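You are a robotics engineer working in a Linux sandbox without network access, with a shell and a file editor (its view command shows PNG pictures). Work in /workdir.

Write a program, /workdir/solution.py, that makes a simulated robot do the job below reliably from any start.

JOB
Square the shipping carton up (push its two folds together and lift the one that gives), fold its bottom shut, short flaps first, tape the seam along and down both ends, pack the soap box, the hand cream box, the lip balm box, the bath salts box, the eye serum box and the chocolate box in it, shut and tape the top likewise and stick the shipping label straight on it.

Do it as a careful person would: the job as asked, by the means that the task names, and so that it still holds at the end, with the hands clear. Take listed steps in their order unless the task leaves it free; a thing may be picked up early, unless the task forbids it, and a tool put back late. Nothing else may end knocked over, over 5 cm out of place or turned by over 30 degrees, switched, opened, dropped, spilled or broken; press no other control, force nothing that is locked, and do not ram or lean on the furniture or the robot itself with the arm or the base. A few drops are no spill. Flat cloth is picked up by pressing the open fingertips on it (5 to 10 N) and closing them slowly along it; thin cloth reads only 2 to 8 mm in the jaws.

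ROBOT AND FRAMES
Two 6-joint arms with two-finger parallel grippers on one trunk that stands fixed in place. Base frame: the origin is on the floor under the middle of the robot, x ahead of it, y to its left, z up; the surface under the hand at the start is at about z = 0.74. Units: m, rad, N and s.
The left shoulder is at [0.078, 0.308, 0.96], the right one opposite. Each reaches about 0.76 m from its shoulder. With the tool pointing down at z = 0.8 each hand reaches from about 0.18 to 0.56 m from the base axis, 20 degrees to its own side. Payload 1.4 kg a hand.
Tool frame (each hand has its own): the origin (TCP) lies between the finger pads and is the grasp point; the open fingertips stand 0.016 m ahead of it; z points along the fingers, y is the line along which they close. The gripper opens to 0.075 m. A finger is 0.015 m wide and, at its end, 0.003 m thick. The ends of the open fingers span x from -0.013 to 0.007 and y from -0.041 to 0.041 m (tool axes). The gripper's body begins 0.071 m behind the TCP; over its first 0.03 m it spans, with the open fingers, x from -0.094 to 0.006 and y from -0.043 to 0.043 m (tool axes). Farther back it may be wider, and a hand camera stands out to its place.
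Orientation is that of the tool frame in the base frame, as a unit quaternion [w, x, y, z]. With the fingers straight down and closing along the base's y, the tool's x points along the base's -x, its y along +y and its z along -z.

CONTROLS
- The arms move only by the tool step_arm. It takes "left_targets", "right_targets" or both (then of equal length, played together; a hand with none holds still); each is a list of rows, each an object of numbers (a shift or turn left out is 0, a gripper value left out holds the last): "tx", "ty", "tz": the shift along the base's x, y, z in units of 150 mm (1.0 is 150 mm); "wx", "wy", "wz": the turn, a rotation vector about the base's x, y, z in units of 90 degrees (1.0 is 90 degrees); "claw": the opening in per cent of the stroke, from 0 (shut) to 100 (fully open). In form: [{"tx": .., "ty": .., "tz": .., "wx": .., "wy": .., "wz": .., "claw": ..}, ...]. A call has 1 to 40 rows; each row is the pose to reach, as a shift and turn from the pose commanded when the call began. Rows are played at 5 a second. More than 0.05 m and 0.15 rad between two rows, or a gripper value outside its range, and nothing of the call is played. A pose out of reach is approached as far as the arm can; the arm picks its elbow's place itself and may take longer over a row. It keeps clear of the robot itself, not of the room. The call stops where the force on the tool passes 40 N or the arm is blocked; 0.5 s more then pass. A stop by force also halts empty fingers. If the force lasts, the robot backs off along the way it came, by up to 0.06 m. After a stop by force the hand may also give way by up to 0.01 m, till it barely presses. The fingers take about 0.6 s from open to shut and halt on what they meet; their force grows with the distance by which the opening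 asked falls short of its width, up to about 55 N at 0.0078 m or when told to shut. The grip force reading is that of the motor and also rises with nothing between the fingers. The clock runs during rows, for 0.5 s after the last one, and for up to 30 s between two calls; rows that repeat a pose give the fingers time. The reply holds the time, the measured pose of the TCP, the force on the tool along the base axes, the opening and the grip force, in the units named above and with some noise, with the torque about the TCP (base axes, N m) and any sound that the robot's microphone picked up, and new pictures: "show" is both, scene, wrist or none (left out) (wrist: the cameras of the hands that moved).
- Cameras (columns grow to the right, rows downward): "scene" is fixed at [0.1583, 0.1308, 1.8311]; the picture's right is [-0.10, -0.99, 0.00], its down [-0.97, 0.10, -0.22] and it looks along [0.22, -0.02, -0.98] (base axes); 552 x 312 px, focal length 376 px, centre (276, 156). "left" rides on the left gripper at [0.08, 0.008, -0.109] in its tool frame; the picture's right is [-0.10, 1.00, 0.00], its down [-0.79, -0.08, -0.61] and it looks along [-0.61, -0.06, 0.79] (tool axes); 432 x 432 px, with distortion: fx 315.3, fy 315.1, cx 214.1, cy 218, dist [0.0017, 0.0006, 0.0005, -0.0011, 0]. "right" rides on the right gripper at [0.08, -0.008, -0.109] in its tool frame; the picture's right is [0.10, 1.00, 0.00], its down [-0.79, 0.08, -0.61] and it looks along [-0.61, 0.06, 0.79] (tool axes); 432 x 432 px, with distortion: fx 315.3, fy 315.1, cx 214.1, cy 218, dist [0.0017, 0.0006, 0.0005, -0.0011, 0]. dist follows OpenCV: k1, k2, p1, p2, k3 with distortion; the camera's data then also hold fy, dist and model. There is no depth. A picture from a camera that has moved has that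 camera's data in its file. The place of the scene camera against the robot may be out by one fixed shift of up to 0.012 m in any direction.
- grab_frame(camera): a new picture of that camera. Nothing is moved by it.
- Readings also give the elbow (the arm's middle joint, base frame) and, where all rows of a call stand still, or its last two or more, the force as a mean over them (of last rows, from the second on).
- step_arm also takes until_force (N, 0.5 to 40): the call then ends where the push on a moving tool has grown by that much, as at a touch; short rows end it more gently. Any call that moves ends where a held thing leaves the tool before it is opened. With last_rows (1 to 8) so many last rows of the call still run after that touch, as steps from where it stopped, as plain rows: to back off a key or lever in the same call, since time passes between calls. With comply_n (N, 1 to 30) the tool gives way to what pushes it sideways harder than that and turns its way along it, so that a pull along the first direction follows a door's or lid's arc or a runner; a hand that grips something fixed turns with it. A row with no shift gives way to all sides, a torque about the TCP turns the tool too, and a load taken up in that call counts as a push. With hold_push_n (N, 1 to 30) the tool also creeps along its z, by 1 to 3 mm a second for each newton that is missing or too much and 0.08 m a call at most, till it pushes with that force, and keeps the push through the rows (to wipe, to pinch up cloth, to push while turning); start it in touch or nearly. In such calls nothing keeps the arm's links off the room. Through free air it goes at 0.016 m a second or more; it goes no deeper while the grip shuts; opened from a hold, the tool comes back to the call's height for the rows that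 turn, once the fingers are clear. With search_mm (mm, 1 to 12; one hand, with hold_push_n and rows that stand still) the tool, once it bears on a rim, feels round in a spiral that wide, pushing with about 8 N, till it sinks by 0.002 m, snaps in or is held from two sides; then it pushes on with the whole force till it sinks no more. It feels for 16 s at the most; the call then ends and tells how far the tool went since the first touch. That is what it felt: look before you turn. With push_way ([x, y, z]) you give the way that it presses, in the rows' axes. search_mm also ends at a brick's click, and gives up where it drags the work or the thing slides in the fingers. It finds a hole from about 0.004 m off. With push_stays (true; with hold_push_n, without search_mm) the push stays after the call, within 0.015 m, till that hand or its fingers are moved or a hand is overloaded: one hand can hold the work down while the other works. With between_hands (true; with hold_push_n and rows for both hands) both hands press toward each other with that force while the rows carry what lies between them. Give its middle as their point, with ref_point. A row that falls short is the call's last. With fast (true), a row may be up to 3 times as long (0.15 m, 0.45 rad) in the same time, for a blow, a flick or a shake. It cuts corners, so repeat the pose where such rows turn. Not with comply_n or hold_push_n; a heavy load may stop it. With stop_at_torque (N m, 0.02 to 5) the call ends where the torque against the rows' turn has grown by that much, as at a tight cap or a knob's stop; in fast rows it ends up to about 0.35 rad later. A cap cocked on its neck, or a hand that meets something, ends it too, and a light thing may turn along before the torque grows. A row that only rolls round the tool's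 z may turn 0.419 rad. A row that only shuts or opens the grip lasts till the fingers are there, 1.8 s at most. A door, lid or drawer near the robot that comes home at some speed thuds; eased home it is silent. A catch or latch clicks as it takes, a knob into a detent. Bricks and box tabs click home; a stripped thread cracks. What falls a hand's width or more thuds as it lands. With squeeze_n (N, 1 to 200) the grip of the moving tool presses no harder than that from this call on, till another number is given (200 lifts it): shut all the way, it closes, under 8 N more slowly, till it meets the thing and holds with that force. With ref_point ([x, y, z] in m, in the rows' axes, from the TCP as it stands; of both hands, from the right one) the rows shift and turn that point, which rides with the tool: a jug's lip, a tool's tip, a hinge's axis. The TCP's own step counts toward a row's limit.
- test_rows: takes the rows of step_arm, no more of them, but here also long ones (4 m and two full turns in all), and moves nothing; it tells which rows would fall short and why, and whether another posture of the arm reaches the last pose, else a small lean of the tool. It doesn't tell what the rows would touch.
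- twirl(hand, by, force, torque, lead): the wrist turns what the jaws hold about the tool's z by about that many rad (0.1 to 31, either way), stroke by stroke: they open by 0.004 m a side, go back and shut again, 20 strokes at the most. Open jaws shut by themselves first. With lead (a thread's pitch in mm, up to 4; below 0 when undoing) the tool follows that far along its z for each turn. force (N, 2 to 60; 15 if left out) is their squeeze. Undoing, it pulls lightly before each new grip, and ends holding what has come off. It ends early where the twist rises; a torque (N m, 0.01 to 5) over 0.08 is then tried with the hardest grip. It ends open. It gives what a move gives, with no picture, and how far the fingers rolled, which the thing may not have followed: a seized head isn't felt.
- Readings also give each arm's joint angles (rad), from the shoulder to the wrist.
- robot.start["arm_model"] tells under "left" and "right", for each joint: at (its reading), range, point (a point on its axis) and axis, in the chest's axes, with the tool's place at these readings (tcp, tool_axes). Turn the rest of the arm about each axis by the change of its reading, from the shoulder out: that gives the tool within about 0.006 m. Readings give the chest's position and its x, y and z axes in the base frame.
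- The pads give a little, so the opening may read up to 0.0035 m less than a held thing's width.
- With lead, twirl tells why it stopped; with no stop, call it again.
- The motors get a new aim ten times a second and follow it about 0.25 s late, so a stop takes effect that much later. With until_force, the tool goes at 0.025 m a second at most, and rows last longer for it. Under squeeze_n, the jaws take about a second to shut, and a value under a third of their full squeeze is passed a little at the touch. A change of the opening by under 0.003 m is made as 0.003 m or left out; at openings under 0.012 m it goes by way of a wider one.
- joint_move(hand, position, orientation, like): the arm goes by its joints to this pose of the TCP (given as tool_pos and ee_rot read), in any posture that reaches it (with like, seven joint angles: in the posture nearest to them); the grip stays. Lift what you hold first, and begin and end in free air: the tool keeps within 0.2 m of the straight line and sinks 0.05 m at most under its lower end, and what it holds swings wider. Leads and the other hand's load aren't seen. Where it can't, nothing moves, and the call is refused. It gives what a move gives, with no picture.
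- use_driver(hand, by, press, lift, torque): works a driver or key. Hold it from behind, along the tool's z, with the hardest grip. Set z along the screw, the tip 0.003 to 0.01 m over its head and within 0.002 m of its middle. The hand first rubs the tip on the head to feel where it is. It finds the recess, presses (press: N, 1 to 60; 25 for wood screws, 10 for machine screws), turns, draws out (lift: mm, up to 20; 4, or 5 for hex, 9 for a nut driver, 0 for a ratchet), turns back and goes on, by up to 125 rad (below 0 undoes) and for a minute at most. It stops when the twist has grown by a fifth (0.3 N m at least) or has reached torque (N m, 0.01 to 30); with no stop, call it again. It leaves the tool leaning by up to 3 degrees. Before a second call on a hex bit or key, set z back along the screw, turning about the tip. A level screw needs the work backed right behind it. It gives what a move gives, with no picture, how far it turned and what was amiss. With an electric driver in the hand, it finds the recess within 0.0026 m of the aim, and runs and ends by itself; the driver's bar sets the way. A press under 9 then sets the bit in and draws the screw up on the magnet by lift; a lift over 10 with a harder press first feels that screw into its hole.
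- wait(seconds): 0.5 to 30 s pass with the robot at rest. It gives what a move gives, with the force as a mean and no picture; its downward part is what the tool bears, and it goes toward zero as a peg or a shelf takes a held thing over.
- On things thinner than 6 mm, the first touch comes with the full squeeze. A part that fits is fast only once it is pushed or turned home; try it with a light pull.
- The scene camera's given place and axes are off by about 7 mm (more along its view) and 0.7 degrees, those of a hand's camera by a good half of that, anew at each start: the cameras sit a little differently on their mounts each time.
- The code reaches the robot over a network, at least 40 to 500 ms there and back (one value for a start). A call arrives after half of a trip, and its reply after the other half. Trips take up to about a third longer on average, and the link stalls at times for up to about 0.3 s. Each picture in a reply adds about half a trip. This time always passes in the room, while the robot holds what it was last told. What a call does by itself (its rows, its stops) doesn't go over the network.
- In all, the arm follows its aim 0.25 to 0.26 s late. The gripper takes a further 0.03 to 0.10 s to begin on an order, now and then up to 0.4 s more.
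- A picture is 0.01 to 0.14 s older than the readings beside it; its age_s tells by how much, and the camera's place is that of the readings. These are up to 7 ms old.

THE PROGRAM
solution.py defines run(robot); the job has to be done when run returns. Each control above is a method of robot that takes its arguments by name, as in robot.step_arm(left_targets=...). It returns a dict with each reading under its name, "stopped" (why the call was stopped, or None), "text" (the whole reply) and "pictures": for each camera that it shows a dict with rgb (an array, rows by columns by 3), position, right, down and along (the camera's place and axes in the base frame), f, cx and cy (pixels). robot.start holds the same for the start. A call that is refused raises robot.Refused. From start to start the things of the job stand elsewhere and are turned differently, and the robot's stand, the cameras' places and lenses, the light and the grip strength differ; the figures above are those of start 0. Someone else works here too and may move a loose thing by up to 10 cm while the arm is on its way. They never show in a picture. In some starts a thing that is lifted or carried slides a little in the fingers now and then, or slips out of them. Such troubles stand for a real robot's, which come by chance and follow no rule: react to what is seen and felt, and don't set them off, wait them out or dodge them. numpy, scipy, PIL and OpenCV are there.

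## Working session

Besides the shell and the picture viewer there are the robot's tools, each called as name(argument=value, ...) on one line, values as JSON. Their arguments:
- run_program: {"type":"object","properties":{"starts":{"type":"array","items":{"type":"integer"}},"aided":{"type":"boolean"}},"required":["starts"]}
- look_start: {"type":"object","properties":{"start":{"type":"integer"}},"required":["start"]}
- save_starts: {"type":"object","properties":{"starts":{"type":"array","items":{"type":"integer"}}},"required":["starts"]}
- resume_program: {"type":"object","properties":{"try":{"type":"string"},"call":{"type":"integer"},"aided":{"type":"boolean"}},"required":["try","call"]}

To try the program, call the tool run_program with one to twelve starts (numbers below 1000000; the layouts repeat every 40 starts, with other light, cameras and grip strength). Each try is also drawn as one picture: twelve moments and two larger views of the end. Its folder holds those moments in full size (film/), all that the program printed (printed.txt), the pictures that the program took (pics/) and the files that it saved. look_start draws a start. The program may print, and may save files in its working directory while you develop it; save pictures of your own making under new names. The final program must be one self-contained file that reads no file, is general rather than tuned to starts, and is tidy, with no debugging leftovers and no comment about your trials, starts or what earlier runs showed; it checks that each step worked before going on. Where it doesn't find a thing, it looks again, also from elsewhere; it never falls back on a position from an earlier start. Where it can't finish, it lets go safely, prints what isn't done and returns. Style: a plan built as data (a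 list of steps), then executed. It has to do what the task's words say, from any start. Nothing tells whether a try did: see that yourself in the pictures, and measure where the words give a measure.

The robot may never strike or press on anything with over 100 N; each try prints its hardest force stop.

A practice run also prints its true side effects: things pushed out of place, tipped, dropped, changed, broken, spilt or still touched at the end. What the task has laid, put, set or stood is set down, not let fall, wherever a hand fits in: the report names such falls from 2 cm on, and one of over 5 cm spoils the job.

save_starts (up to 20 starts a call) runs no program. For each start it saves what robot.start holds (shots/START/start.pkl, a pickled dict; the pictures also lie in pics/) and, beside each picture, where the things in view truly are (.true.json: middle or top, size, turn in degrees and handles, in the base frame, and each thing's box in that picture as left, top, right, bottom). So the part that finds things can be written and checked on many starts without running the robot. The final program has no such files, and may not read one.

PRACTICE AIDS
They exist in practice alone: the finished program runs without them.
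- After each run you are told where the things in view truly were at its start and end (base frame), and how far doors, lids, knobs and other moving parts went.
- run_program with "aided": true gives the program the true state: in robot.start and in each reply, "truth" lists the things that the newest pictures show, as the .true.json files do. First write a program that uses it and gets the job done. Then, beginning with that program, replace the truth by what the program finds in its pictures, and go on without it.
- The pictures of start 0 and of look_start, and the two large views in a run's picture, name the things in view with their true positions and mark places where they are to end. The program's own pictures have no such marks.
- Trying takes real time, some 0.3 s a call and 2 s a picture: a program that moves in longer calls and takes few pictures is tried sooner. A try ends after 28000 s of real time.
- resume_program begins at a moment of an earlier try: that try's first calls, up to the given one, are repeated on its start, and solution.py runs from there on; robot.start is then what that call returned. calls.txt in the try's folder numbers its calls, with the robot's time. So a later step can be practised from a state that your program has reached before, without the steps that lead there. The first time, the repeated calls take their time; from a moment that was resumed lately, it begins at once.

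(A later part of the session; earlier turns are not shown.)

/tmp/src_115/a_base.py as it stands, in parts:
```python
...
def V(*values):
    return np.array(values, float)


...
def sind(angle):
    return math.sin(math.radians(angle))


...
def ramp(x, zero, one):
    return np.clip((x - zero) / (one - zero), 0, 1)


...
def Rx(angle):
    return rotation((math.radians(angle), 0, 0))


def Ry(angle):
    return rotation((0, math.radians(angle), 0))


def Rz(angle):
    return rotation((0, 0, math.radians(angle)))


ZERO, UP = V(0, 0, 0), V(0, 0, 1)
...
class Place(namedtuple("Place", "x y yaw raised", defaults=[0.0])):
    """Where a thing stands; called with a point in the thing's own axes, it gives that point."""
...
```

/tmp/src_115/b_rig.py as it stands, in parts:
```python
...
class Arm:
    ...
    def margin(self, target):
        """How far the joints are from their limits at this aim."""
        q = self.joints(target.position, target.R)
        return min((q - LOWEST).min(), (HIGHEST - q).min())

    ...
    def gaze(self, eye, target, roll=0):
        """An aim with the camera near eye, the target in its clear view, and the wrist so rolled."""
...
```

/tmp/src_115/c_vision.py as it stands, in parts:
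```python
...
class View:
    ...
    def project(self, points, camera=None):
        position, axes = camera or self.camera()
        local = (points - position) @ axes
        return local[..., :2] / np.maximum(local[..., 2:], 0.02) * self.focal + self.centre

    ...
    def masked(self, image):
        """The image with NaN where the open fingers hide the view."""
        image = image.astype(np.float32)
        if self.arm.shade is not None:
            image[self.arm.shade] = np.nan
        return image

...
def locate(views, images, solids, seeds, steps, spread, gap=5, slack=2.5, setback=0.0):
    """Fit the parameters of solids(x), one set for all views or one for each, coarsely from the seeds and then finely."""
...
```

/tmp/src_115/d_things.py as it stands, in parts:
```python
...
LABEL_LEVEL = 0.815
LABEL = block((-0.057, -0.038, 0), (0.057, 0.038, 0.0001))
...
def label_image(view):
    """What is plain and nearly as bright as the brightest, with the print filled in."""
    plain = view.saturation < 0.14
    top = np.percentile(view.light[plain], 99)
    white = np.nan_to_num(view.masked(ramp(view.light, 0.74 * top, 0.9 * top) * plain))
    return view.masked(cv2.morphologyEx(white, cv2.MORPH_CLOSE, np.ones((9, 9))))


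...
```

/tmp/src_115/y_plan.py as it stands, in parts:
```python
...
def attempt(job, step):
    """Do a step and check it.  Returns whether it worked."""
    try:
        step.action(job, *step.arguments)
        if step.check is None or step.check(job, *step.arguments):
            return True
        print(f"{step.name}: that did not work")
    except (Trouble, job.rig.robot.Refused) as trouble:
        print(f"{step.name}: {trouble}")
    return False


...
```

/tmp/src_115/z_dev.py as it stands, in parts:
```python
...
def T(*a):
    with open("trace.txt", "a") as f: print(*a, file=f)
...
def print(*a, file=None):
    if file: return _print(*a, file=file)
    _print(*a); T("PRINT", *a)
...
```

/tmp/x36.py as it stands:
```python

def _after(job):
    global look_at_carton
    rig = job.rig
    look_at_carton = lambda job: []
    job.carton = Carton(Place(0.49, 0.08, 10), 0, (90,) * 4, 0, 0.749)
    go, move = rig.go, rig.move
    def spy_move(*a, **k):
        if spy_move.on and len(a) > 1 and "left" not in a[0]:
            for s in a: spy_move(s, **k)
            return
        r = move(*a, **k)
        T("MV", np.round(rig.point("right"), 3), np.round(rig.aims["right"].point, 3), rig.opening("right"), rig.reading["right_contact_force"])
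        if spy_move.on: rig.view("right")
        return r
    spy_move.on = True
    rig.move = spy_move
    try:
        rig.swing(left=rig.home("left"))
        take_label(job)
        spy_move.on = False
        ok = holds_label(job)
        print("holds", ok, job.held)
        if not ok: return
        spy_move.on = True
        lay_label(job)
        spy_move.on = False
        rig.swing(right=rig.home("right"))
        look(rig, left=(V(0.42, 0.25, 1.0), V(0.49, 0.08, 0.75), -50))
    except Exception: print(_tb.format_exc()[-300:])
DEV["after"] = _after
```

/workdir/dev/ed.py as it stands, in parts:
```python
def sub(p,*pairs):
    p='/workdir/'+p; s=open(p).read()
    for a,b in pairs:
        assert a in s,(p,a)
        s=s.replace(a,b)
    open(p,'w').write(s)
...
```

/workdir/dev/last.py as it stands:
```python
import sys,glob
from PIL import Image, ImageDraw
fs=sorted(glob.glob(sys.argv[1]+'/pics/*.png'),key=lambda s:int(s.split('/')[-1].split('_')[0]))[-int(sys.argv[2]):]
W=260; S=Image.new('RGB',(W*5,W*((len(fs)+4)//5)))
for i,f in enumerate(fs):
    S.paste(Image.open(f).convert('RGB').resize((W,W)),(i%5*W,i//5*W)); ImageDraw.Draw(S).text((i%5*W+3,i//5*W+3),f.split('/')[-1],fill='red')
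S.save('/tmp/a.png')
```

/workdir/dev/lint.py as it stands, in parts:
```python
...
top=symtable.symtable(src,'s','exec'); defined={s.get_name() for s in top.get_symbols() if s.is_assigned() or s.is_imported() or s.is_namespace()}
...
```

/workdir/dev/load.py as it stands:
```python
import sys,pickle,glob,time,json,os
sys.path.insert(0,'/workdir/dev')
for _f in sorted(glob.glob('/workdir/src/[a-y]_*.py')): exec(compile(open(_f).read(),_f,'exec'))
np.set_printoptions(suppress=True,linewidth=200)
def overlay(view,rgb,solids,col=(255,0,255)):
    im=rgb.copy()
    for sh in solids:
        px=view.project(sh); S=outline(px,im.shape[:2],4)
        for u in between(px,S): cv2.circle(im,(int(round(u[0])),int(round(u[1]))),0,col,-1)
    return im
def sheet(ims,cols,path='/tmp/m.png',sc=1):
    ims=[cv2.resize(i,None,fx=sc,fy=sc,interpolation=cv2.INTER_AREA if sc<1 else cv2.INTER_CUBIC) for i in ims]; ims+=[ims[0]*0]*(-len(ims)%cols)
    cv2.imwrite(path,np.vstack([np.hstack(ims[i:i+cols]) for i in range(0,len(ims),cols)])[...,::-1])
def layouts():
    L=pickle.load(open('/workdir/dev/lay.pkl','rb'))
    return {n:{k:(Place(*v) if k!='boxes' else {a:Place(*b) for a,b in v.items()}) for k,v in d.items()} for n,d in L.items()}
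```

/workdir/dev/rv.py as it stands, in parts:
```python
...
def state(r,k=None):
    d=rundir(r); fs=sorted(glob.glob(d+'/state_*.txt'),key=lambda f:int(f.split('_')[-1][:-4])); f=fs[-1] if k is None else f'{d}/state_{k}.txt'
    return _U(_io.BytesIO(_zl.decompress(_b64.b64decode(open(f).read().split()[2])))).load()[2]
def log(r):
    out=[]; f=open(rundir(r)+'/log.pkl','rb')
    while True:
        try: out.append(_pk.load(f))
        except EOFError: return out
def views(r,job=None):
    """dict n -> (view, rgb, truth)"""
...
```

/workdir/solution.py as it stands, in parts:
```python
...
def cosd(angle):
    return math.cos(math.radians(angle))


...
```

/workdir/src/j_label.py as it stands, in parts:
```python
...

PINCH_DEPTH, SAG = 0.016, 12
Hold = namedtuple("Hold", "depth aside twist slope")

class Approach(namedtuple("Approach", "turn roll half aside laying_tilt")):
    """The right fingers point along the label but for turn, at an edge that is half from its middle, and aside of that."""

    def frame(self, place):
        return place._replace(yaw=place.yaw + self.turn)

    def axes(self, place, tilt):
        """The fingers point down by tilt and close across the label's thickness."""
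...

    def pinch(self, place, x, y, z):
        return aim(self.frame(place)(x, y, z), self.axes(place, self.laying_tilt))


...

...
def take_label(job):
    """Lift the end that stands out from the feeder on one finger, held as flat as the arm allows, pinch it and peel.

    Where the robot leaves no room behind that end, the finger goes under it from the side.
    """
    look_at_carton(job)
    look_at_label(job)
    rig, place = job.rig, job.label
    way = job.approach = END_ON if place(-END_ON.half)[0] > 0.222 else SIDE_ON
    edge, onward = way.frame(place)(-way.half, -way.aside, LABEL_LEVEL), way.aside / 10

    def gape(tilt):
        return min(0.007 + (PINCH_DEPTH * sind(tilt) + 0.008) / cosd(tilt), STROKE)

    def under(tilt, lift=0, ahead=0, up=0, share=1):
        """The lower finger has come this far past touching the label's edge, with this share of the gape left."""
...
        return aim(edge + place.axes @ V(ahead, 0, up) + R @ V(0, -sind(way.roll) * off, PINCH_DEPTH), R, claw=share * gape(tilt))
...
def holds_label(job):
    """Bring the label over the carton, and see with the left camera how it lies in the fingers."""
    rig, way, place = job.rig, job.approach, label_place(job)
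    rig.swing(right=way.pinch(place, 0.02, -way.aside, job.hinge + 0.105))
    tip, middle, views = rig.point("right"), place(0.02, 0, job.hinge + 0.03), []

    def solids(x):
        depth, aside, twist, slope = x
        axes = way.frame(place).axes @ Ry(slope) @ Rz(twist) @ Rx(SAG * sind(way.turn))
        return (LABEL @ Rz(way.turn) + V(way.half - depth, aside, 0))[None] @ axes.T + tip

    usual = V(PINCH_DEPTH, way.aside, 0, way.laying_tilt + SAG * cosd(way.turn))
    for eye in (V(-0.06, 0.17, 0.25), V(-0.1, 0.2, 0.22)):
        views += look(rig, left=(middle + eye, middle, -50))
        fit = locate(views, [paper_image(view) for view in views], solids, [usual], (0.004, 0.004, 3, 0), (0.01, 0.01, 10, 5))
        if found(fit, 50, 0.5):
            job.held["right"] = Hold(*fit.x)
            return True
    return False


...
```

View /tmp/a.png

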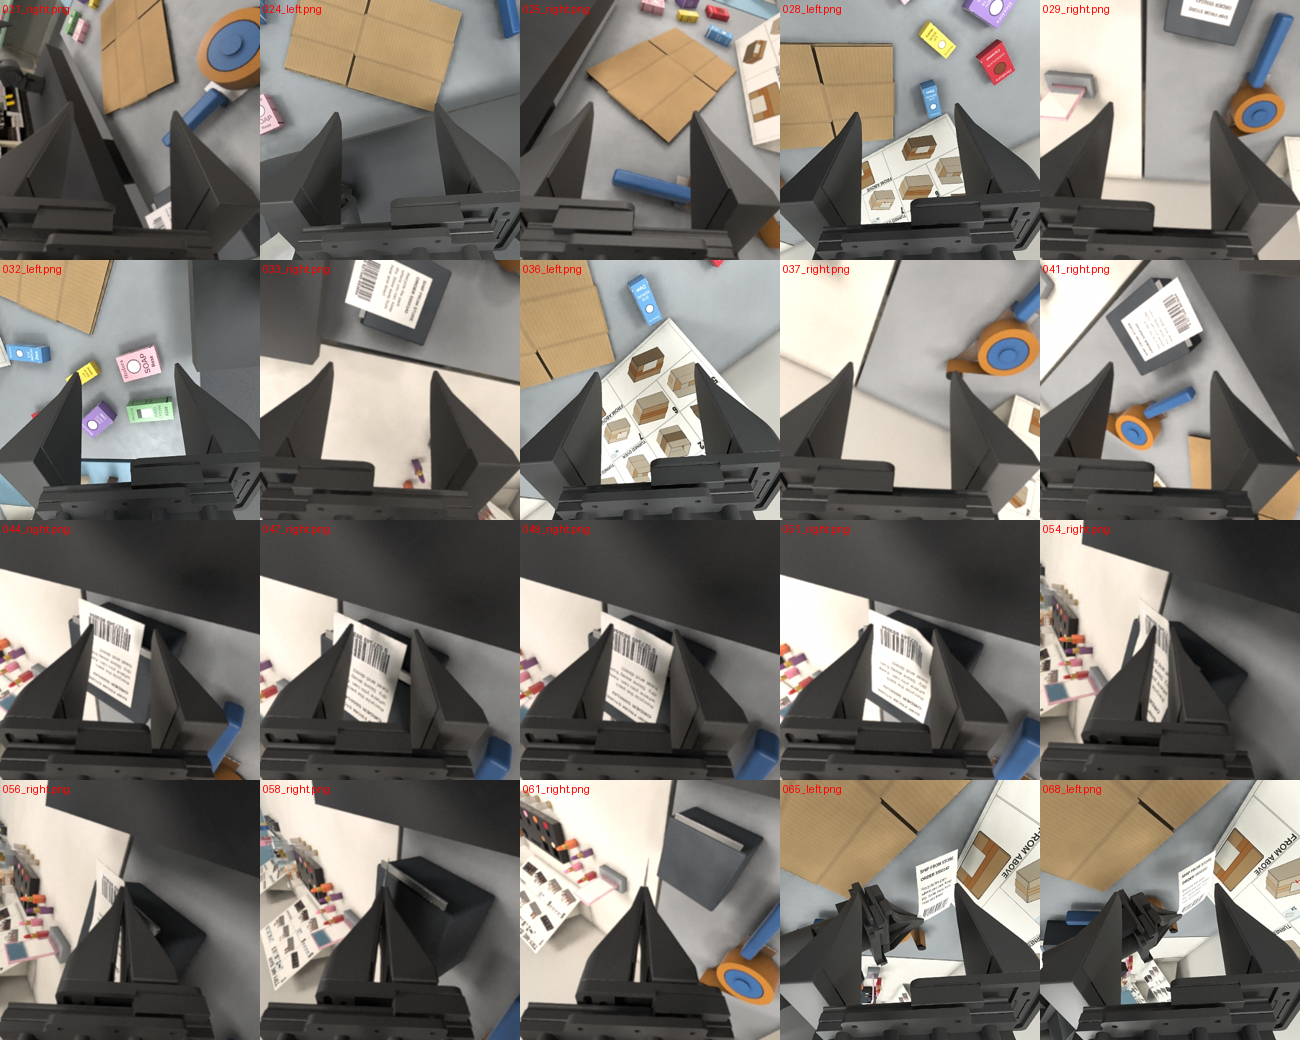

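```bash
cd /workdir && cat > /tmp/e.py <<'EOF'
exec(open('dev/ed.py').read())
sub('src/j_label.py',
('''"turn roll half aside laying_tilt")):
    """The right fingers point along the label but for turn, at an edge that is half from its middle, and aside of that."""
''','''"turn roll half aside shy shown laying_tilt")):
    """A way for the right fingers to take the label.

    They point along it but for turn, and hold the edge that is half from its middle, aside of that edge's middle.
    They go in farther aside by shy, to miss the feeder's bar, and show the label at shown from the carton's middle.
    """
'''),
("END_ON, SIDE_ON = Approach(0, -90, 0.057, 0, 35), Approach(-90, 90, 0.038, 0.055, 25)","END_ON = Approach(turn=0, roll=-90, half=0.057, aside=0, shy=0, shown=0.02, laying_tilt=35)\nSIDE_ON = Approach(turn=-90, roll=90, half=0.038, aside=0.043, shy=0.012, shown=-0.02, laying_tilt=25)"),
("edge, onward = way.frame(place)(-way.half, -way.aside, LABEL_LEVEL), way.aside / 10","edge, onward = way.frame(place)(-way.half, -way.aside - way.shy, LABEL_LEVEL), way.shy / 2"),
("way.pinch(place, 0.02, -way.aside","way.pinch(place, way.shown, -way.aside"))
EOF
python3 /tmp/e.py; python3 dev/lint.py; sed -i 's/Place(0.49, 0.08, 10), 0, (90,) \* 4, 0, 0.749/Place(0.47, 0.17, -5), 0, (90,) * 4, 0, 0.751/; s/if not ok: return/if not ok: job.held["right"] = Hold(0.02, 0.043, 0, 26)/; s/V(0.42, 0.25, 1.0), V(0.49, 0.08, 0.75)/V(0.40, 0.33, 1.0), V(0.47, 0.17, 0.75)/; s/^    spy_move.on = True\n    rig.move/XX/' /tmp/x36.py; python3 - <<'EOF'
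s=open('/tmp/x36.py').read()
s=s.replace("    spy_move.on = True\n    rig.move = spy_move","    spy_move.on = False\n    rig.move = spy_move").replace('        T("MV"','        if spy_move.on: T("MV"')
s=s.replace('if spy_move.on and len(a) > 1 and "left" not in a[0]:','if False:')
open('/tmp/x36.py','w').write(s)
EOF
python3 dev/build.py stop=2 extra=/tmp/x36.py
```

```text
2473 lines
```

run_program(starts=[116,76], aided=true)

```text
start 116: the program ran to its end; ended at 114 s after 62 calls; force stops 0; side effects: none; picture: runs/119_start116/film.png
truly, at the start (base frame, m): soap box middle [0.26, 0.433, 0.754], turned -80.0 degrees; shipping carton inside top [0.369, 0.231, 0.818], turned -120.0 degrees; hand cream box middle [0.25, 0.535, 0.755], turned -87.0 degrees; lip balm box middle [0.388, 0.446, 0.752], turned -66.0 degrees; bath salts box middle [0.377, 0.553, 0.756], turned -55.0 degrees; eye serum box middle [0.502, 0.381, 0.756], turned -103.0 degrees; chocolate box middle [0.503, 0.547, 0.751], turned -77.0 degrees; shipping label middle [0.252, -0.309, 0.815], turned -96.0 degrees; shipping carton right wall middle [0.311, 0.05, 0.744], turned to 2.0 degrees (shut 90.0, open 0.0); shipping carton back wall middle [0.329, 0.08, 0.751], turned to 178.0 degrees (shut 90.0, open 0.0); shipping carton back bottom flap middle [0.255, 0.124, 0.751], turned to 0.0 degrees (shut 90.0, open 0.0); shipping carton right top flap middle [0.382, 0.008, 0.744], turned to -0.0 degrees (shut 90.0, open 0.0); shipping carton back top flap middle [0.404, 0.037, 0.751], turned to 0.0 degrees (shut 90.0, open 0.0); shipping carton front bottom flap middle [0.33, 0.253, 0.742], turned to 0.0 degrees (shut 90.0, open 0.0); blue tape gun middle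 [0.448, -0.159, 0.769], turned 0.0 degrees; shipping carton front top flap middle [0.479, 0.166, 0.742], turned to 0.0 degrees (shut 90.0, open 0.0)
truly, at the end (base frame, m): soap box middle [0.26, 0.433, 0.754], turned -80.0 degrees; shipping carton inside top [0.368, 0.231, 0.818], turned -120.0 degrees; hand cream box middle [0.25, 0.535, 0.755], turned -87.0 degrees; lip balm box middle [0.388, 0.446, 0.752], turned -66.0 degrees; bath salts box middle [0.377, 0.553, 0.756], turned -55.0 degrees; eye serum box middle [0.502, 0.381, 0.756], turned -103.0 degrees; chocolate box middle [0.503, 0.547, 0.751], turned -77.0 degrees; shipping label middle [0.481, 0.168, 0.751], turned -5.0 degrees; shipping carton left wall middle [0.422, 0.24, 0.748], turned to 2.0 degrees (shut 90.0, open 0.0); shipping carton left top flap middle [0.494, 0.198, 0.748], turned to 0.4 degrees (shut 90.0, open 0.0); shipping carton front top flap middle [0.479, 0.166, 0.742], turned to 0.0 degrees (shut 90.0, open 0.0); shipping carton left bottom flap middle [0.351, 0.282, 0.748], turned to 0.0 degrees (shut 90.0, open 0.0); shipping carton front bottom flap middle [0.33, 0.253, 0.742], turned to 0.0 degrees (shut 90.0, open 0.0); carton leaflet middle [0.674, 0.196, 0.873], turned -88.0 degrees; shipping carton back wall middle [0.329, 0.08, 0.751], turned to 178.0 degrees (shut 90.0, open 0.0); shipping carton back top flap middle [0.403, 0.037, 0.751], turned to 0.0 degrees (shut 90.0, open 0.0)
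truly, parts that move: shipping carton right wall turns from 90 (shut) to 0 (open) degrees: 2 at the start, 2 to 2 on the way, 2 at the end; shipping carton back wall turns from 90 (shut) to 0 (open) degrees: 178 at the start, 178 to 178 on the way, 178 at the end; shipping carton back bottom flap turns from 90 (shut) to 0 (open) degrees: 0 at the start, 0 to 0 on the way, 0 at the end; shipping carton right top flap turns from 90 (shut) to 0 (open) degrees: -0 at the start, -0 to -0 on the way, -0 at the end; shipping carton back top flap turns from 90 (shut) to 0 (open) degrees: 0 at the start, 0 to 0 on the way, 0 at the end; shipping carton front bottom flap turns from 90 (shut) to 0 (open) degrees: 0 at the start, 0 to 0 on the way, 0 at the end; shipping carton front top flap turns from 90 (shut) to 0 (open) degrees: 0 at the start, 0 to 0 on the way, 0 at the end; shipping carton left bottom flap turns from 90 (shut) to 0 (open) degrees: 0 at the start, 0 to 0 on the way, 0 at the end
stopped 28 58
holds False {}

start 76: the program ran to its end; ended at 121 s after 61 calls; force stops 0; side effects: none; picture: runs/119_start76/film.png
truly, at the start (base frame, m): shipping carton middle [0.405, 0.21, 0.742], turned -120.0 degrees; soap box middle [0.26, 0.433, 0.754], turned -80.0 degrees; shipping carton inside top [0.368, 0.231, 0.818], turned -120.0 degrees; hand cream box middle [0.25, 0.535, 0.755], turned -87.0 degrees; lip balm box middle [0.388, 0.446, 0.752], turned -66.0 degrees; bath salts box middle [0.377, 0.553, 0.756], turned -55.0 degrees; eye serum box middle [0.502, 0.381, 0.756], turned -103.0 degrees; chocolate box middle [0.503, 0.548, 0.751], turned -77.0 degrees; shipping label middle [0.252, -0.309, 0.815], turned -96.0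 degrees; shipping carton right wall middle [0.311, 0.05, 0.744], turned to 2.0 degrees (shut 90.0, open 0.0); shipping carton back wall middle [0.329, 0.081, 0.751], turned to 178.0 degrees (shut 90.0, open 0.0); shipping carton right top flap middle [0.382, 0.009, 0.744], turned to -0.0 degrees (shut 90.0, open 0.0); shipping carton back bottom flap middle [0.255, 0.124, 0.751], turned to 0.0 degrees (shut 90.0, open 0.0); shipping carton back top flap middle [0.404, 0.037, 0.751], turned to 0.0 degrees (shut 90.0, open 0.0); flat cocoa foundation bottle middle [0.38, 0.76, 0.787], turned -99.0 degrees; blue tape gun middle [0.448, -0.159, 0.769], turned 0.0 degrees
truly, at the end (base frame, m): soap box middle [0.26, 0.433, 0.754], turned -80.0 degrees; shipping carton inside top [0.368, 0.231, 0.818], turned -121.0 degrees; hand cream box middle [0.25, 0.535, 0.755], turned -87.0 degrees; lip balm box middle [0.388, 0.446, 0.752], turned -66.0 degrees; bath salts box middle [0.377, 0.553, 0.756], turned -55.0 degrees; eye serum box middle [0.502, 0.381, 0.756], turned -103.0 degrees; chocolate box middle [0.503, 0.548, 0.751], turned -77.0 degrees; shipping label middle [0.479, 0.168, 0.751], turned -4.0 degrees; shipping carton left wall middle [0.422, 0.24, 0.748], turned to 2.0 degrees (shut 90.0, open 0.0); shipping carton left top flap middle [0.493, 0.198, 0.748], turned to 0.4 degrees (shut 90.0, open 0.0); shipping carton front top flap middle [0.479, 0.166, 0.742], turned to 0.0 degrees (shut 90.0, open 0.0); shipping carton left bottom flap middle [0.351, 0.282, 0.748], turned to 0.0 degrees (shut 90.0, open 0.0); shipping carton front bottom flap middle [0.33, 0.254, 0.742], turned to 0.0 degrees (shut 90.0, open 0.0); carton leaflet middle [0.674, 0.196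, 0.873], turned -88.0 degrees; shipping carton back wall middle [0.328, 0.081, 0.751], turned to 178.0 degrees (shut 90.0, open 0.0); shipping carton back top flap middle [0.403, 0.037, 0.751], turned to 0.1 degrees (shut 90.0, open 0.0)
truly, parts that move: shipping carton right wall turns from 90 (shut) to 0 (open) degrees: 2 at the start, 2 to 2 on the way, 2 at the end; shipping carton back wall turns from 90 (shut) to 0 (open) degrees: 178 at the start, 178 to 178 on the way, 178 at the end; shipping carton right top flap turns from 90 (shut) to 0 (open) degrees: -0 at the start, -0 to -0 on the way, -0 at the end; shipping carton back bottom flap turns from 90 (shut) to 0 (open) degrees: 0 at the start, 0 to 0 on the way, 0 at the end; shipping carton back top flap turns from 90 (shut) to 0 (open) degrees: 0 at the start, 0 to 0.1 on the way, 0.1 at the end; shipping carton front bottom flap turns from 90 (shut) to 0 (open) degrees: 0 at the start, 0 to 0 on the way, 0 at the end; shipping carton left bottom flap turns from 90 (shut) to 0 (open) degrees: 0 at the start, 0 to 0 on the way, 0 at the end; shipping carton left wall turns from 90 (shut) to 0 (open) degrees: 2 at the start, 2 to 2 on the way, 2 at the end
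stopped 29 62
holds False {}
```

```bash
cd /workdir; grep -a "MV" runs/119_start76/trace.txt | cut -c1-140 | head -12; rm -f /tmp/a.png; python3 dev/last.py runs/119_start76 10
```

```text
MV [0.453 0.128 0.817] [0.454 0.128 0.814] 0.0 [-1.3, -0.9, 0.6]
MV [0.454 0.129 0.814] [0.455 0.128 0.811] 0.0 [-1.6, -2.7, 1.7]
MV [0.451 0.129 0.769] [0.45  0.129 0.765] 0.0 [-0.1, -0.4, 0.0]
MV [0.451 0.129 0.769] [0.45  0.129 0.765] 0.0 [-0.5, 0.1, 0.3]
MV [0.451 0.129 0.769] [0.45  0.129 0.765] 0.0141 [-0.9, 0.0, 1.0]
MV [0.375 0.134 0.841] [0.374 0.135 0.845] 0.0141 [1.0, 4.0, -0.9]
MV [0.375 0.134 0.84 ] [0.374 0.135 0.845] 0.0141 [0.5, 0.7, -0.5]
```

View /tmp/a.png

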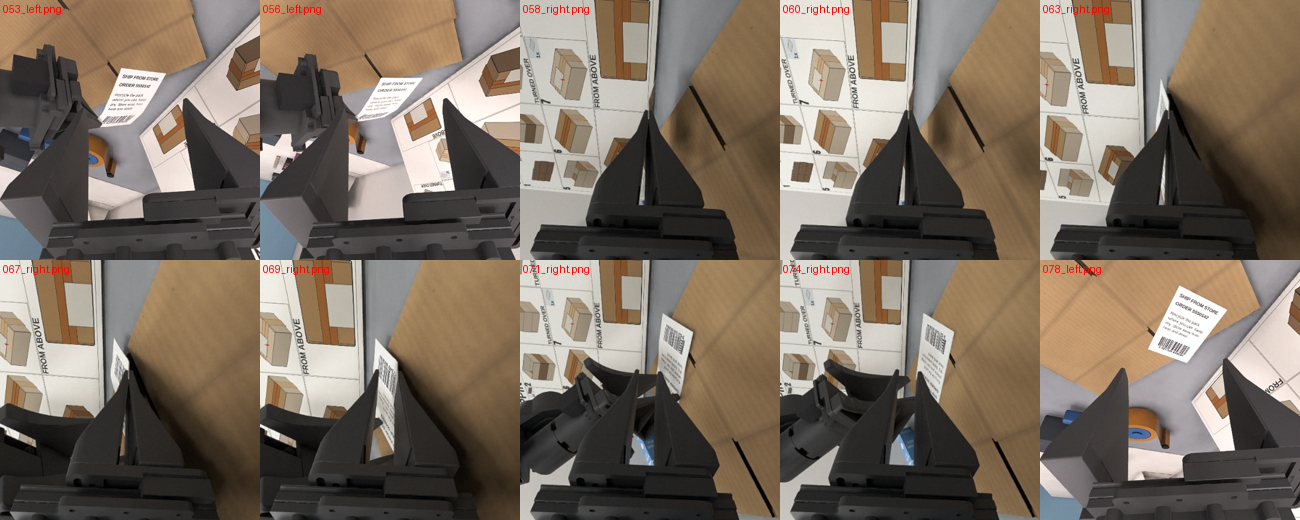

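```bash
cd /workdir && cat dev/rv.py | cut -c1-200; sed -n '/^def found/,/^def /p;/^def fit_area/,/^def /p' src/c_vision.py | cut -c1-170; sed -n '/^def paper_image/,/^def /p' src/d_things.py | cut -c1-170; grep -a -i "fit" runs/119_start76/trace.txt | tail -3 | cut -c1-250; ls runs/119_start116/pics | tail -22 | grep png | tr '\n' ' '
```

```text
"""views of a run, rebuilt offline with the calibrated arms of its state file"""
exec(open('/workdir/dev/load.py').read())
import pickle as _pk, io as _io, zlib as _zl, base64 as _b64
class _U(_pk.Unpickler):
    def persistent_load(s,n): return None if n=='SPY' else globals()[n]
def rundir(r):
    a,_,st=str(r).partition('_'); return glob.glob(f'/workdir/runs/{int(a):03d}_start{st or "*"}')[0]
def state(r,k=None):
    d=rundir(r); fs=sorted(glob.glob(d+'/state_*.txt'),key=lambda f:int(f.split('_')[-1][:-4])); f=fs[-1] if k is None else f'{d}/state_{k}.txt'
    return _U(_io.BytesIO(_zl.decompress(_b64.b64decode(open(f).read().split()[2])))).load()[2]
def log(r):
    out=[]; f=open(rundir(r)+'/log.pkl','rb')
    while True:
        try: out.append(_pk.load(f))
        except EOFError: return out
def views(r,job=None):
    """dict n -> (view, rgb, truth)"""
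    d=rundir(r); job=job or state(r); L=log(r); files=sorted(glob.glob(d+'/pics/*.png'),key=lambda f:int(os.path.basename(f).split('_')[0])); files=[f for f in files if not os.path.basename(f).startsw
    grabs=[]; rd={}
    for e in L:
        rd.update(e)
        if e['call']=='grab_frame': grabs.append(dict(rd))
    files=files[-len(grabs):]; out={}
    for f,e in zip(files,grabs):
        h=f[:-4].split('_')[-1]
        if h=='scene': continue
        pic=json.load(open(f[:-4]+'.json')); pic['rgb']=cv2.imread(f)[...,::-1].copy()
        w,x,y,z=e[h+'_ee_rot']; v=View(pic,job.rig.arms[h],np.delete(e[h+'_joint angles'],2),(V(*e[h+'_tool_pos']),Rotation.from_quat([x,y,z,w]).as_matrix())); v.rgb=pic['rgb']; v.truth=e.get('truth')
    return out
def fit_area(seeds, steps, scene, images):
    """The x, near the best of the seeds, whose silhouette covers most of the colour and least else."""
    gains = [cv2.resize(np.nan_to_num(2 * image - 1), None, fx=0.25, fy=0.25, interpolation=cv2.INTER_AREA)
             for image in images]

    def score(x):
        return sum((gain * raster(solids, gain.shape, 0.25)).sum() for solids, gain in zip(scene(x), gains))

    x = max((V(*seed) for seed in seeds), key=score)
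    ways = [way for way in np.vstack([np.diag(steps), -np.diag(steps)]) if way.any()]
    best = score(x)
    for scale in (1, 0.5, 0.25, 0.125):
        for _ in range(12):
            before = best
            for way in ways:
                trial = score(x + scale * way)
                if trial > best:
                    x, best = x + scale * way, trial
            if best == before:
                break
    return x


def patches(views, images, z, region, least):
def found(fit, count, share=0.6):
    return fit.count >= count and fit.share >= share


def fingertips(views):
def paper_image(view):
    """What has no colour, as the label has none where it shows against the carton."""
    plain = np.maximum(ramp(view.saturation, 0.27, 0.15), view.light < 50)
    return view.masked(cv2.morphologyEx(np.float32(plain), cv2.MORPH_CLOSE, np.ones((5, 5))))


def find_label(views, region):
    fit [ 0.252 -0.306 -4.959] share 1.00 n 78
    fit [ 0.003  0.04   6.5   28.171] share 0.39 n 27
    fit [ 0.003  0.04   6.514 28.249] share 0.31 n 41
052_left.png 054_left.png 056_right.png 058_right.png 061_right.png 063_right.png 067_right.png 070_right.png 072_right.png 074_right.png 078_left.png 
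```

```bash
cd /workdir && cat > /tmp/e.py <<'EOF'
exec(open('dev/ed.py').read())
sub('src/j_label.py',
("and show the label at shown from the carton's middle.","and show the label from shown over the carton's top."),
("shown=0.02,","shown=V(0.02, 0, 0.105),"),("shown=-0.02,","shown=V(-0.025, 0, 0.08),"),
("way.pinch(place, way.shown, -way.aside, job.hinge + 0.105)","way.pinch(place, *way.shown + job.hinge * UP)"))
EOF
python3 /tmp/e.py; python3 dev/lint.py; sed -n '/^def look(/,/^def /p' src/*.py | head -16 | cut -c1-170; grep -n "^def gaze" -A9 src/*.py | cut -d- -f3- | cut -c1-170; python3 dev/build.py final
cat > /tmp/t.py <<'EOF'
exec(open('/workdir/dev/rv.py').read())
for r,keys in (('119_76',(53,56)),('119_116',(52,54))):
    job=state(r); W=views(r,job)
    vs=[(W[k][0] if isinstance(W[k],tuple) else W[k]) for k in sorted(W) if (k in keys or str(k).split('_')[0].lstrip('0') in map(str,keys))]
    way=SIDE_ON; place=Place(0.47,0.17,85); tip=way.frame(place)(-0.02,-0.043,0.858)
    for sag in (4,12,20):
        def solids(x):
            depth, aside, twist, slope = x
            axes = way.frame(place).axes @ Ry(slope) @ Rz(twist) @ Rx(sag * sind(way.turn))
            return (LABEL @ Rz(way.turn) + V(way.half - depth, aside, 0))[None] @ axes.T + tip
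        fit=locate(vs[:1],[label_image(v) for v in vs[:1]],solids,[V(0.016,0.043,0,25)],(0.004,0.004,3,0),(0.01,0.01,10,5))
        print(r,sag,np.round(fit.x,3),round(fit.share,2),fit.count)
EOF
python3 /tmp/t.py
```

```text
def look(rig, **gazes):
    """A picture from each hand, given its camera's place, what to look at, and the wrist's roll."""
    rig.swing(**{hand: rig.arms[hand].gaze(*gaze) for hand, gaze in gazes.items()})
    return [rig.view(hand) for hand in gazes]


def mirrored(hand, point):
2336 lines
119_76 4 [ -0.005   0.038 -16.446  24.908] 0.04 3
119_76 12 [  0.015  -0.013 -20.169  24.553] 0.08 7
119_76 20 [  0.024  -0.032 -33.917  24.689] 0.18 14
119_116 4 [ 0.016  0.043  0.    25.   ] 0.0 0
119_116 12 [ 0.016  0.043  0.    25.   ] 0.0 0
119_116 20 [ 0.016  0.043  0.    25.   ] 0.0 0
```

```bash
cd /workdir && tail -n 2 dev/rv.py | cut -c195-500; grep -n "    def gaze" -A12 src/b_rig.py | cut -d- -f2- | cut -c1-170; cat > /tmp/t.py <<'EOF'
exec(open('/workdir/dev/rv.py').read())
ims=[]
for r,keys in (('119_76',(53,56)),('119_116',(52,54))):
    job=state(r); W=views(r,job); print(list(W)[-12:])
    vs=[(W[k][0] if isinstance(W[k],tuple) else W[k]) for k in sorted(W) if k in keys]
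    way=SIDE_ON; place=Place(0.47,0.17,85); tip=way.frame(place)(-0.02,-0.043,0.858)
    def solids(x,sag=12):
        depth, aside, twist, slope = x
        axes = way.frame(place).axes @ Ry(slope) @ Rz(twist) @ Rx(sag * sind(way.turn))
        return (LABEL @ Rz(way.turn) + V(way.half - depth, aside, 0))[None] @ axes.T + tip
    white=lambda v: v.masked(cv2.morphologyEx(np.float32(ramp(v.light/np.percentile(v.light,97),0.7,0.85)*ramp(v.saturation,0.27,0.15)),cv2.MORPH_CLOSE,np.ones((9,9))))
    for sag in (4,12,20):
        fit=locate(vs[:1],[white(v) for v in vs[:1]],lambda x:solids(x,sag),[V(0.016,0.043,0,25)],(0.004,0.004,3,0),(0.01,0.01,10,5))
        print(r,sag,np.round(fit.x,3),round(fit.share,2),fit.count)
    for v in vs:
        im=v.rgb.copy(); p=v.project(solids(V(0.010,0.041,0,25)))[0]
        cv2.polylines(im,[cv2.convexHull(np.int32(p))],True,(255,0,0),1); ims.append(im[40:300,80:380])
cv2.imwrite('/tmp/a.png',np.hstack(ims)[...,::-1])
EOF
rm -f /tmp/a.png; python3 /tmp/t.py
```

```text
ruth'); v.file=f; out[e['n']]=v

134:    def gaze(self, eye, target, roll=0):
        """An aim with the camera near eye, the target in its clear view, and the wrist so rolled."""
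        def misses(q):
            p, R = self.pose(q)
            camera = p + R @ self.camera
            return np.r_[camera - eye, unit(target - camera) - R @ self.sight, 0.05 * (q[5] - math.radians(roll))]

        first = V(-self.side * math.atan2(*(target - self.base)[1::-1]), 0, 1.6, 1.2, 1.57, math.radians(roll))
        q = least_squares(misses, np.clip(first, LOWEST + 0.01, HIGHEST - 0.01), bounds=(LOWEST, HIGHEST), ftol=1e-4).x
        return aim(*self.pose(q), ref=ZERO, claw=STROKE)


class Rig:
[29, 32, 41, 43, 45, 47, 49, 52, 54, 56, 58, 61]
119_76 4 [  0.03    0.018 -34.56   24.907] 0.24 18
119_76 12 [  0.03   -0.042 -36.323  24.107] 0.11 8
119_76 20 [  0.023  -0.028 -55.325  24.25 ] 0.11 11
[31, 40, 42, 44, 46, 48, 50, 53, 55, 57, 59, 62]
119_116 4 [ 0.016  0.043  0.    25.   ] 0.0 0
119_116 12 [ 0.016  0.043  0.    25.   ] 0.0 0
119_116 20 [ 0.016  0.043  0.    25.   ] 0.0 0
```

View /tmp/a.png

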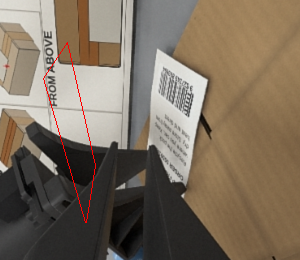

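```bash
cd /workdir && sed -i "s/(53,56)/(41,43)/; s/(52,54)/(40,42)/; s/; print(list(W)\[-12:\])//" /tmp/t.py && cat >> /tmp/t.py <<'EOF'
from scipy.spatial import cKDTree
def cloud(t,open_):
    g=lambda a,b:np.array(np.meshgrid(*[np.linspace(a[i],b[i],7) for i in range(3)])).reshape(3,-1).T
    P=np.vstack([g((-0.094,-0.043,-0.071),(0.006,0.043,-0.11)),g((-0.035,-0.035,-0.11),(0.035,0.035,-0.22)),g((0.06,-0.02,-0.1),(0.1,0.02,-0.135)),g((-0.013,-open_,0.016),(0.007,open_,-0.02)),g((-0.04,-open_-.015,-0.02),(0.007,open_+.015,-0.071))])
    return P@t.R.T+t.position
for c in ((0.42,0.11,21),(0.41,0.04,7),(0.42,0.06,-5),(0.41,0.04,28)):
    pl=Place(c[0],c[1],c[2]+90); mid=pl(0.02,0,0.868); out=[]
    for way in (END_ON,SIDE_ON):
        t=way.pinch(pl,*way.shown+0.838*UP)
        for eye in (V(-0.06, 0.17, 0.25), V(-0.1, 0.2, 0.22)):
            l=job.rig.arms['left'].gaze(mid+eye,mid,-50)
            out.append(round(cKDTree(cloud(t,0.004)).query(cloud(l,0.041))[0].min(),3))
    print(c,out,round(job.rig.arms['right'].margin(t),2))
EOF
rm -f /tmp/a.png; python3 /tmp/t.py
```

```text
119_76 4 [ 0.015  0.045  1.801 24.623] 0.4 27
119_76 12 [ 0.001  0.035  4.944 30.243] 0.81 55
119_76 20 [ 0.002  0.037 -0.561 27.068] 0.56 40
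119_116 4 [ 0.002  0.048  8.87  22.646] 0.49 36
119_116 12 [ 0.003  0.04   2.317 30.298] 0.81 57
119_116 20 [ 0.002  0.038 -1.562 27.836] 0.61 43
(0.42, 0.11, 21) [np.float64(0.086), np.float64(0.108), np.float64(0.045), np.float64(0.034)] 0.83
(0.41, 0.04, 7) [np.float64(0.085), np.float64(0.106), np.float64(0.022), np.float64(0.004)] 0.69
(0.42, 0.06, -5) [np.float64(0.084), np.float64(0.105), np.float64(0.021), np.float64(0.002)] 0.54
(0.41, 0.04, 28) [np.float64(0.082), np.float64(0.106), np.float64(0.043), np.float64(0.039)] 0.7
```

View /tmp/a.png

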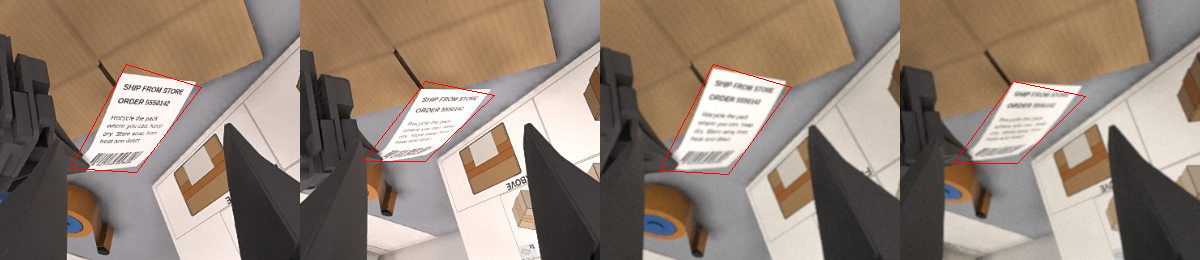

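```bash
cd /workdir && cat > /tmp/e.py <<'EOF'
exec(open('dev/ed.py').read())
sub('src/j_label.py',
("shown=V(-0.025, 0, 0.08),","shown=V(-0.015, 0, 0.08),"),
("Rx(SAG * sind(way.turn))","Rx(SAG_ASIDE * sind(way.turn))"),
("PINCH_DEPTH, SAG = 0.016, 12","PINCH_DEPTH, SAG_AHEAD, SAG_ASIDE = 0.016, 12, 15"),
("way.laying_tilt + SAG * cosd(way.turn)","way.laying_tilt + SAG_AHEAD * cosd(way.turn)"),
("left=(middle + eye, middle, -50)","left=(middle + eye - V(0.08 * sind(way.turn), 0, 0), middle, -50)"))
EOF
python3 /tmp/e.py; python3 dev/lint.py; python3 dev/build.py final; python3 - <<'EOF'
s=open('/tmp/t.py').read()
s=s[:s.index('ims=[]')]+"job=state('119_76')\n"+s[s.index('from scipy.spatial import cKDTree'):].replace("gaze(mid+eye,","gaze(mid+eye-V(0.08*sind(way.turn),0,0),").replace("round(cKD","round(float(cKD").replace(".min(),3)",".min()),3)")
exec(s)
EOF
diff /tmp/solution_115.py solution.py | grep '^>' | cut -c3-190; awk 'length>140' solution.py | wc -l
```

```text
2336 lines
(0.42, 0.11, 21) [0.086, 0.108, 0.046, 0.047] 0.83
(0.41, 0.04, 7) [0.085, 0.106, 0.034, 0.033] 0.71
(0.42, 0.06, -5) [0.084, 0.105, 0.021, 0.015] 0.56
(0.41, 0.04, 28) [0.082, 0.106, 0.058, 0.061] 0.69
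        self.flat = self.carton = self.label = self.gun = self.gun_home = None
        self.parking = self.spot = self.bench = self.approach = None
PINCH_DEPTH, SAG_AHEAD, SAG_ASIDE = 0.016, 12, 15
class Approach(namedtuple("Approach", "turn roll half aside shy shown laying_tilt")):
    """A way for the right fingers to take the label.

    They point along it but for turn, and hold the edge that is half from its middle, aside of that edge's middle.
    They go in farther aside by shy, to miss the feeder's bar, and show the label from shown over the carton's top.
    """

    def frame(self, place):
        return place._replace(yaw=place.yaw + self.turn)

    def axes(self, place, tilt):
        """The fingers point down by tilt and close across the label's thickness."""
        return self.frame(place).axes @ Ry(tilt - 90) @ Rz(self.roll) @ DOWN

    def pinch(self, place, x, y, z):
        return aim(self.frame(place)(x, y, z), self.axes(place, self.laying_tilt))


END_ON = Approach(turn=0, roll=-90, half=0.057, aside=0, shy=0, shown=V(0.02, 0, 0.105), laying_tilt=35)
SIDE_ON = Approach(turn=-90, roll=90, half=0.038, aside=0.043, shy=0.012, shown=V(-0.015, 0, 0.08), laying_tilt=25)
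    """Lift the end that stands out from the feeder on one finger, held as flat as the arm allows, pinch it and peel.

    Where the robot leaves no room behind that end, the finger goes under it from the side.
    """
    way = job.approach = END_ON if place(-END_ON.half)[0] > 0.222 else SIDE_ON
    edge, onward = way.frame(place)(-way.half, -way.aside - way.shy, LABEL_LEVEL), way.shy / 2
        """The lower finger has come this far past touching the label's edge, with this share of the gape left."""
        R, off = way.axes(place, tilt), share * gape(tilt) / 2 + lift
        return aim(edge + place.axes @ V(ahead, 0, up) + R @ V(0, -sind(way.roll) * off, PINCH_DEPTH), R, claw=share * gape(tilt))
    hooking, tilt = (56, 35) if way is SIDE_ON else 2 * (next(filter(fits, range(44, 70, 3)), 70),)
    below = under(hooking, -0.007)
    rig.go("right", below, under(hooking, 0.003), under(hooking, 0.003, 0.003, 0.012), step=0.005)
    rig.move({"right": under(tilt, 0.003, 0.005 + onward, 0.018, 0.4), "hold": 1},
             {"right": under(tilt, 0.003, 0.006 + onward, 0.024, 0), "hold": 4})
    rig, way, place = job.rig, job.approach, label_place(job)
    rig.swing(right=way.pinch(place, *way.shown + job.hinge * UP))
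    tip, middle, views = rig.point("right"), place(0.02, 0, job.hinge + 0.03), []
        axes = way.frame(place).axes @ Ry(slope) @ Rz(twist) @ Rx(SAG_ASIDE * sind(way.turn))
        return (LABEL @ Rz(way.turn) + V(way.half - depth, aside, 0))[None] @ axes.T + tip
    usual = V(PINCH_DEPTH, way.aside, 0, way.laying_tilt + SAG_AHEAD * cosd(way.turn))
        views += look(rig, left=(middle + eye - V(0.08 * sind(way.turn), 0, 0), middle, -50))
    """Set the label's free edge on the carton, lay the rest down, and draw the finger out while the left hand holds it."""
    if "right" not in job.held:
        return
    rig, way, hold = job.rig, job.approach, job.held["right"]
    place, free = label_place(job), 2 * way.half - hold.depth
    place, last = place._replace(yaw=place.yaw - hold.twist), math.degrees(0.012 / free)
        return way.pinch(place, way.half - free * cosd(slope) - back, -hold.aside, job.hinge + 0.002 + free * sind(slope) + up)
    above = held(hold.slope, 0.015 + way.aside / 2)
    rig.go("right", above)
    rig.settle(right=above)
    rig.go("right", *(held(slope) for slope in np.linspace(hold.slope, last, 5)), step=0.006)
    rig.move({"right": held(last, 0, 0.03), "step": 0.005}, {"right": held(last, 0.08, 2 * way.half), "step": 0.02})
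1
```

```bash
cd /workdir && cat > /tmp/t.py <<'EOF'
exec(open('/workdir/dev/rv.py').read())
for d in sorted(glob.glob('runs/113_start*')+glob.glob('runs/109_start*')+glob.glob('runs/108_start*')):
    r=d[5:8]+'_'+d.split('start')[1]
    try: L=log(r)
    except Exception: continue
    for i,e in enumerate(L):
        if 'passed its limit' in str(e.get('stopped')):
            print(r,e['n'],round(e['t']),e['stopped'][11:32],'F',e['left_contact_force'],e['right_contact_force'],'ql',np.round(np.delete(e['left_joint angles'],2),2).tolist(),'p',np.round(e['left_tool_pos'],2).tolist())
EOF
python3 /tmp/t.py | cut -c1-230
```

```text
108_150 427 1030 row 15 (left hand): t F [0.6, 1.5, 0.1] [2.4, -1.6, 1.8] ql [-0.25, 0.44, 2.34, 0.1, 0.71, 0.66] p [0.37, 0.23, 0.82]
108_150 441 1067 row 17 (left hand): t F [-0.4, 1.6, 0.3] [3.9, 0.6, 0.9] ql [-0.26, 0.48, 2.26, 0.17, 0.71, 0.6] p [0.38, 0.24, 0.82]
108_150 472 1150 row 16 (left hand): t F [1.1, 1.3, -0.8] [1.7, -0.4, 1.7] ql [-0.28, 0.54, 2.16, 0.29, 0.7, 0.52] p [0.39, 0.25, 0.82]
109_159 446 1155 row 17 (left hand): t F [-1.3, 3.9, -1.7] [4.8, 0.7, 0.2] ql [-0.04, 0.4, 2.44, -0.2, 0.78, 1.0] p [0.38, 0.17, 0.83]
113_206 410 1019 row 14 (left hand): t F [-0.1, 0.0, -0.4] [0.5, -2.9, 2.4] ql [-0.2, 0.42, 2.41, -0.0, 0.78, 0.81] p [0.36, 0.22, 0.82]
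113_207 221 643 row 1 (right hand): t F [0.2, 0.2, 0.9] [2.2, -0.4, 0.7] ql [0.55, -0.55, 1.85, 1.5, 1.57, -0.0] p [0.18, 0.23, 1.07]
113_207 560 1498 row 16 (left hand): t F [0.7, 1.6, 0.3] [-1.8, -4.0, 2.5] ql [-0.06, 0.4, 2.44, -0.17, 0.75, 0.98] p [0.37, 0.17, 0.83]
113_224 539 1429 row 17 (left hand): t F [-1.5, 1.5, 0.2] [3.2, -1.9, 0.9] ql [-0.2, 0.47, 2.32, 0.14, 0.74, 0.81] p [0.37, 0.22, 0.82]
```

```bash
cd /workdir && cat > /tmp/e.py <<'EOF'
exec(open('dev/ed.py').read())
sub('src/y_plan.py',("except (Trouble, job.rig.robot.Refused) as trouble:","except (Trouble, ValueError, job.rig.robot.Refused) as trouble:"))
EOF
python3 /tmp/e.py; python3 dev/lint.py; python3 dev/build.py final; rm -rf /tmp/src_120; cp -r src /tmp/src_120; cp solution.py /tmp/solution_120.py; awk 'length>140 {print FNR": "length}' solution.py
```

```text
2336 lines
635: 142
```

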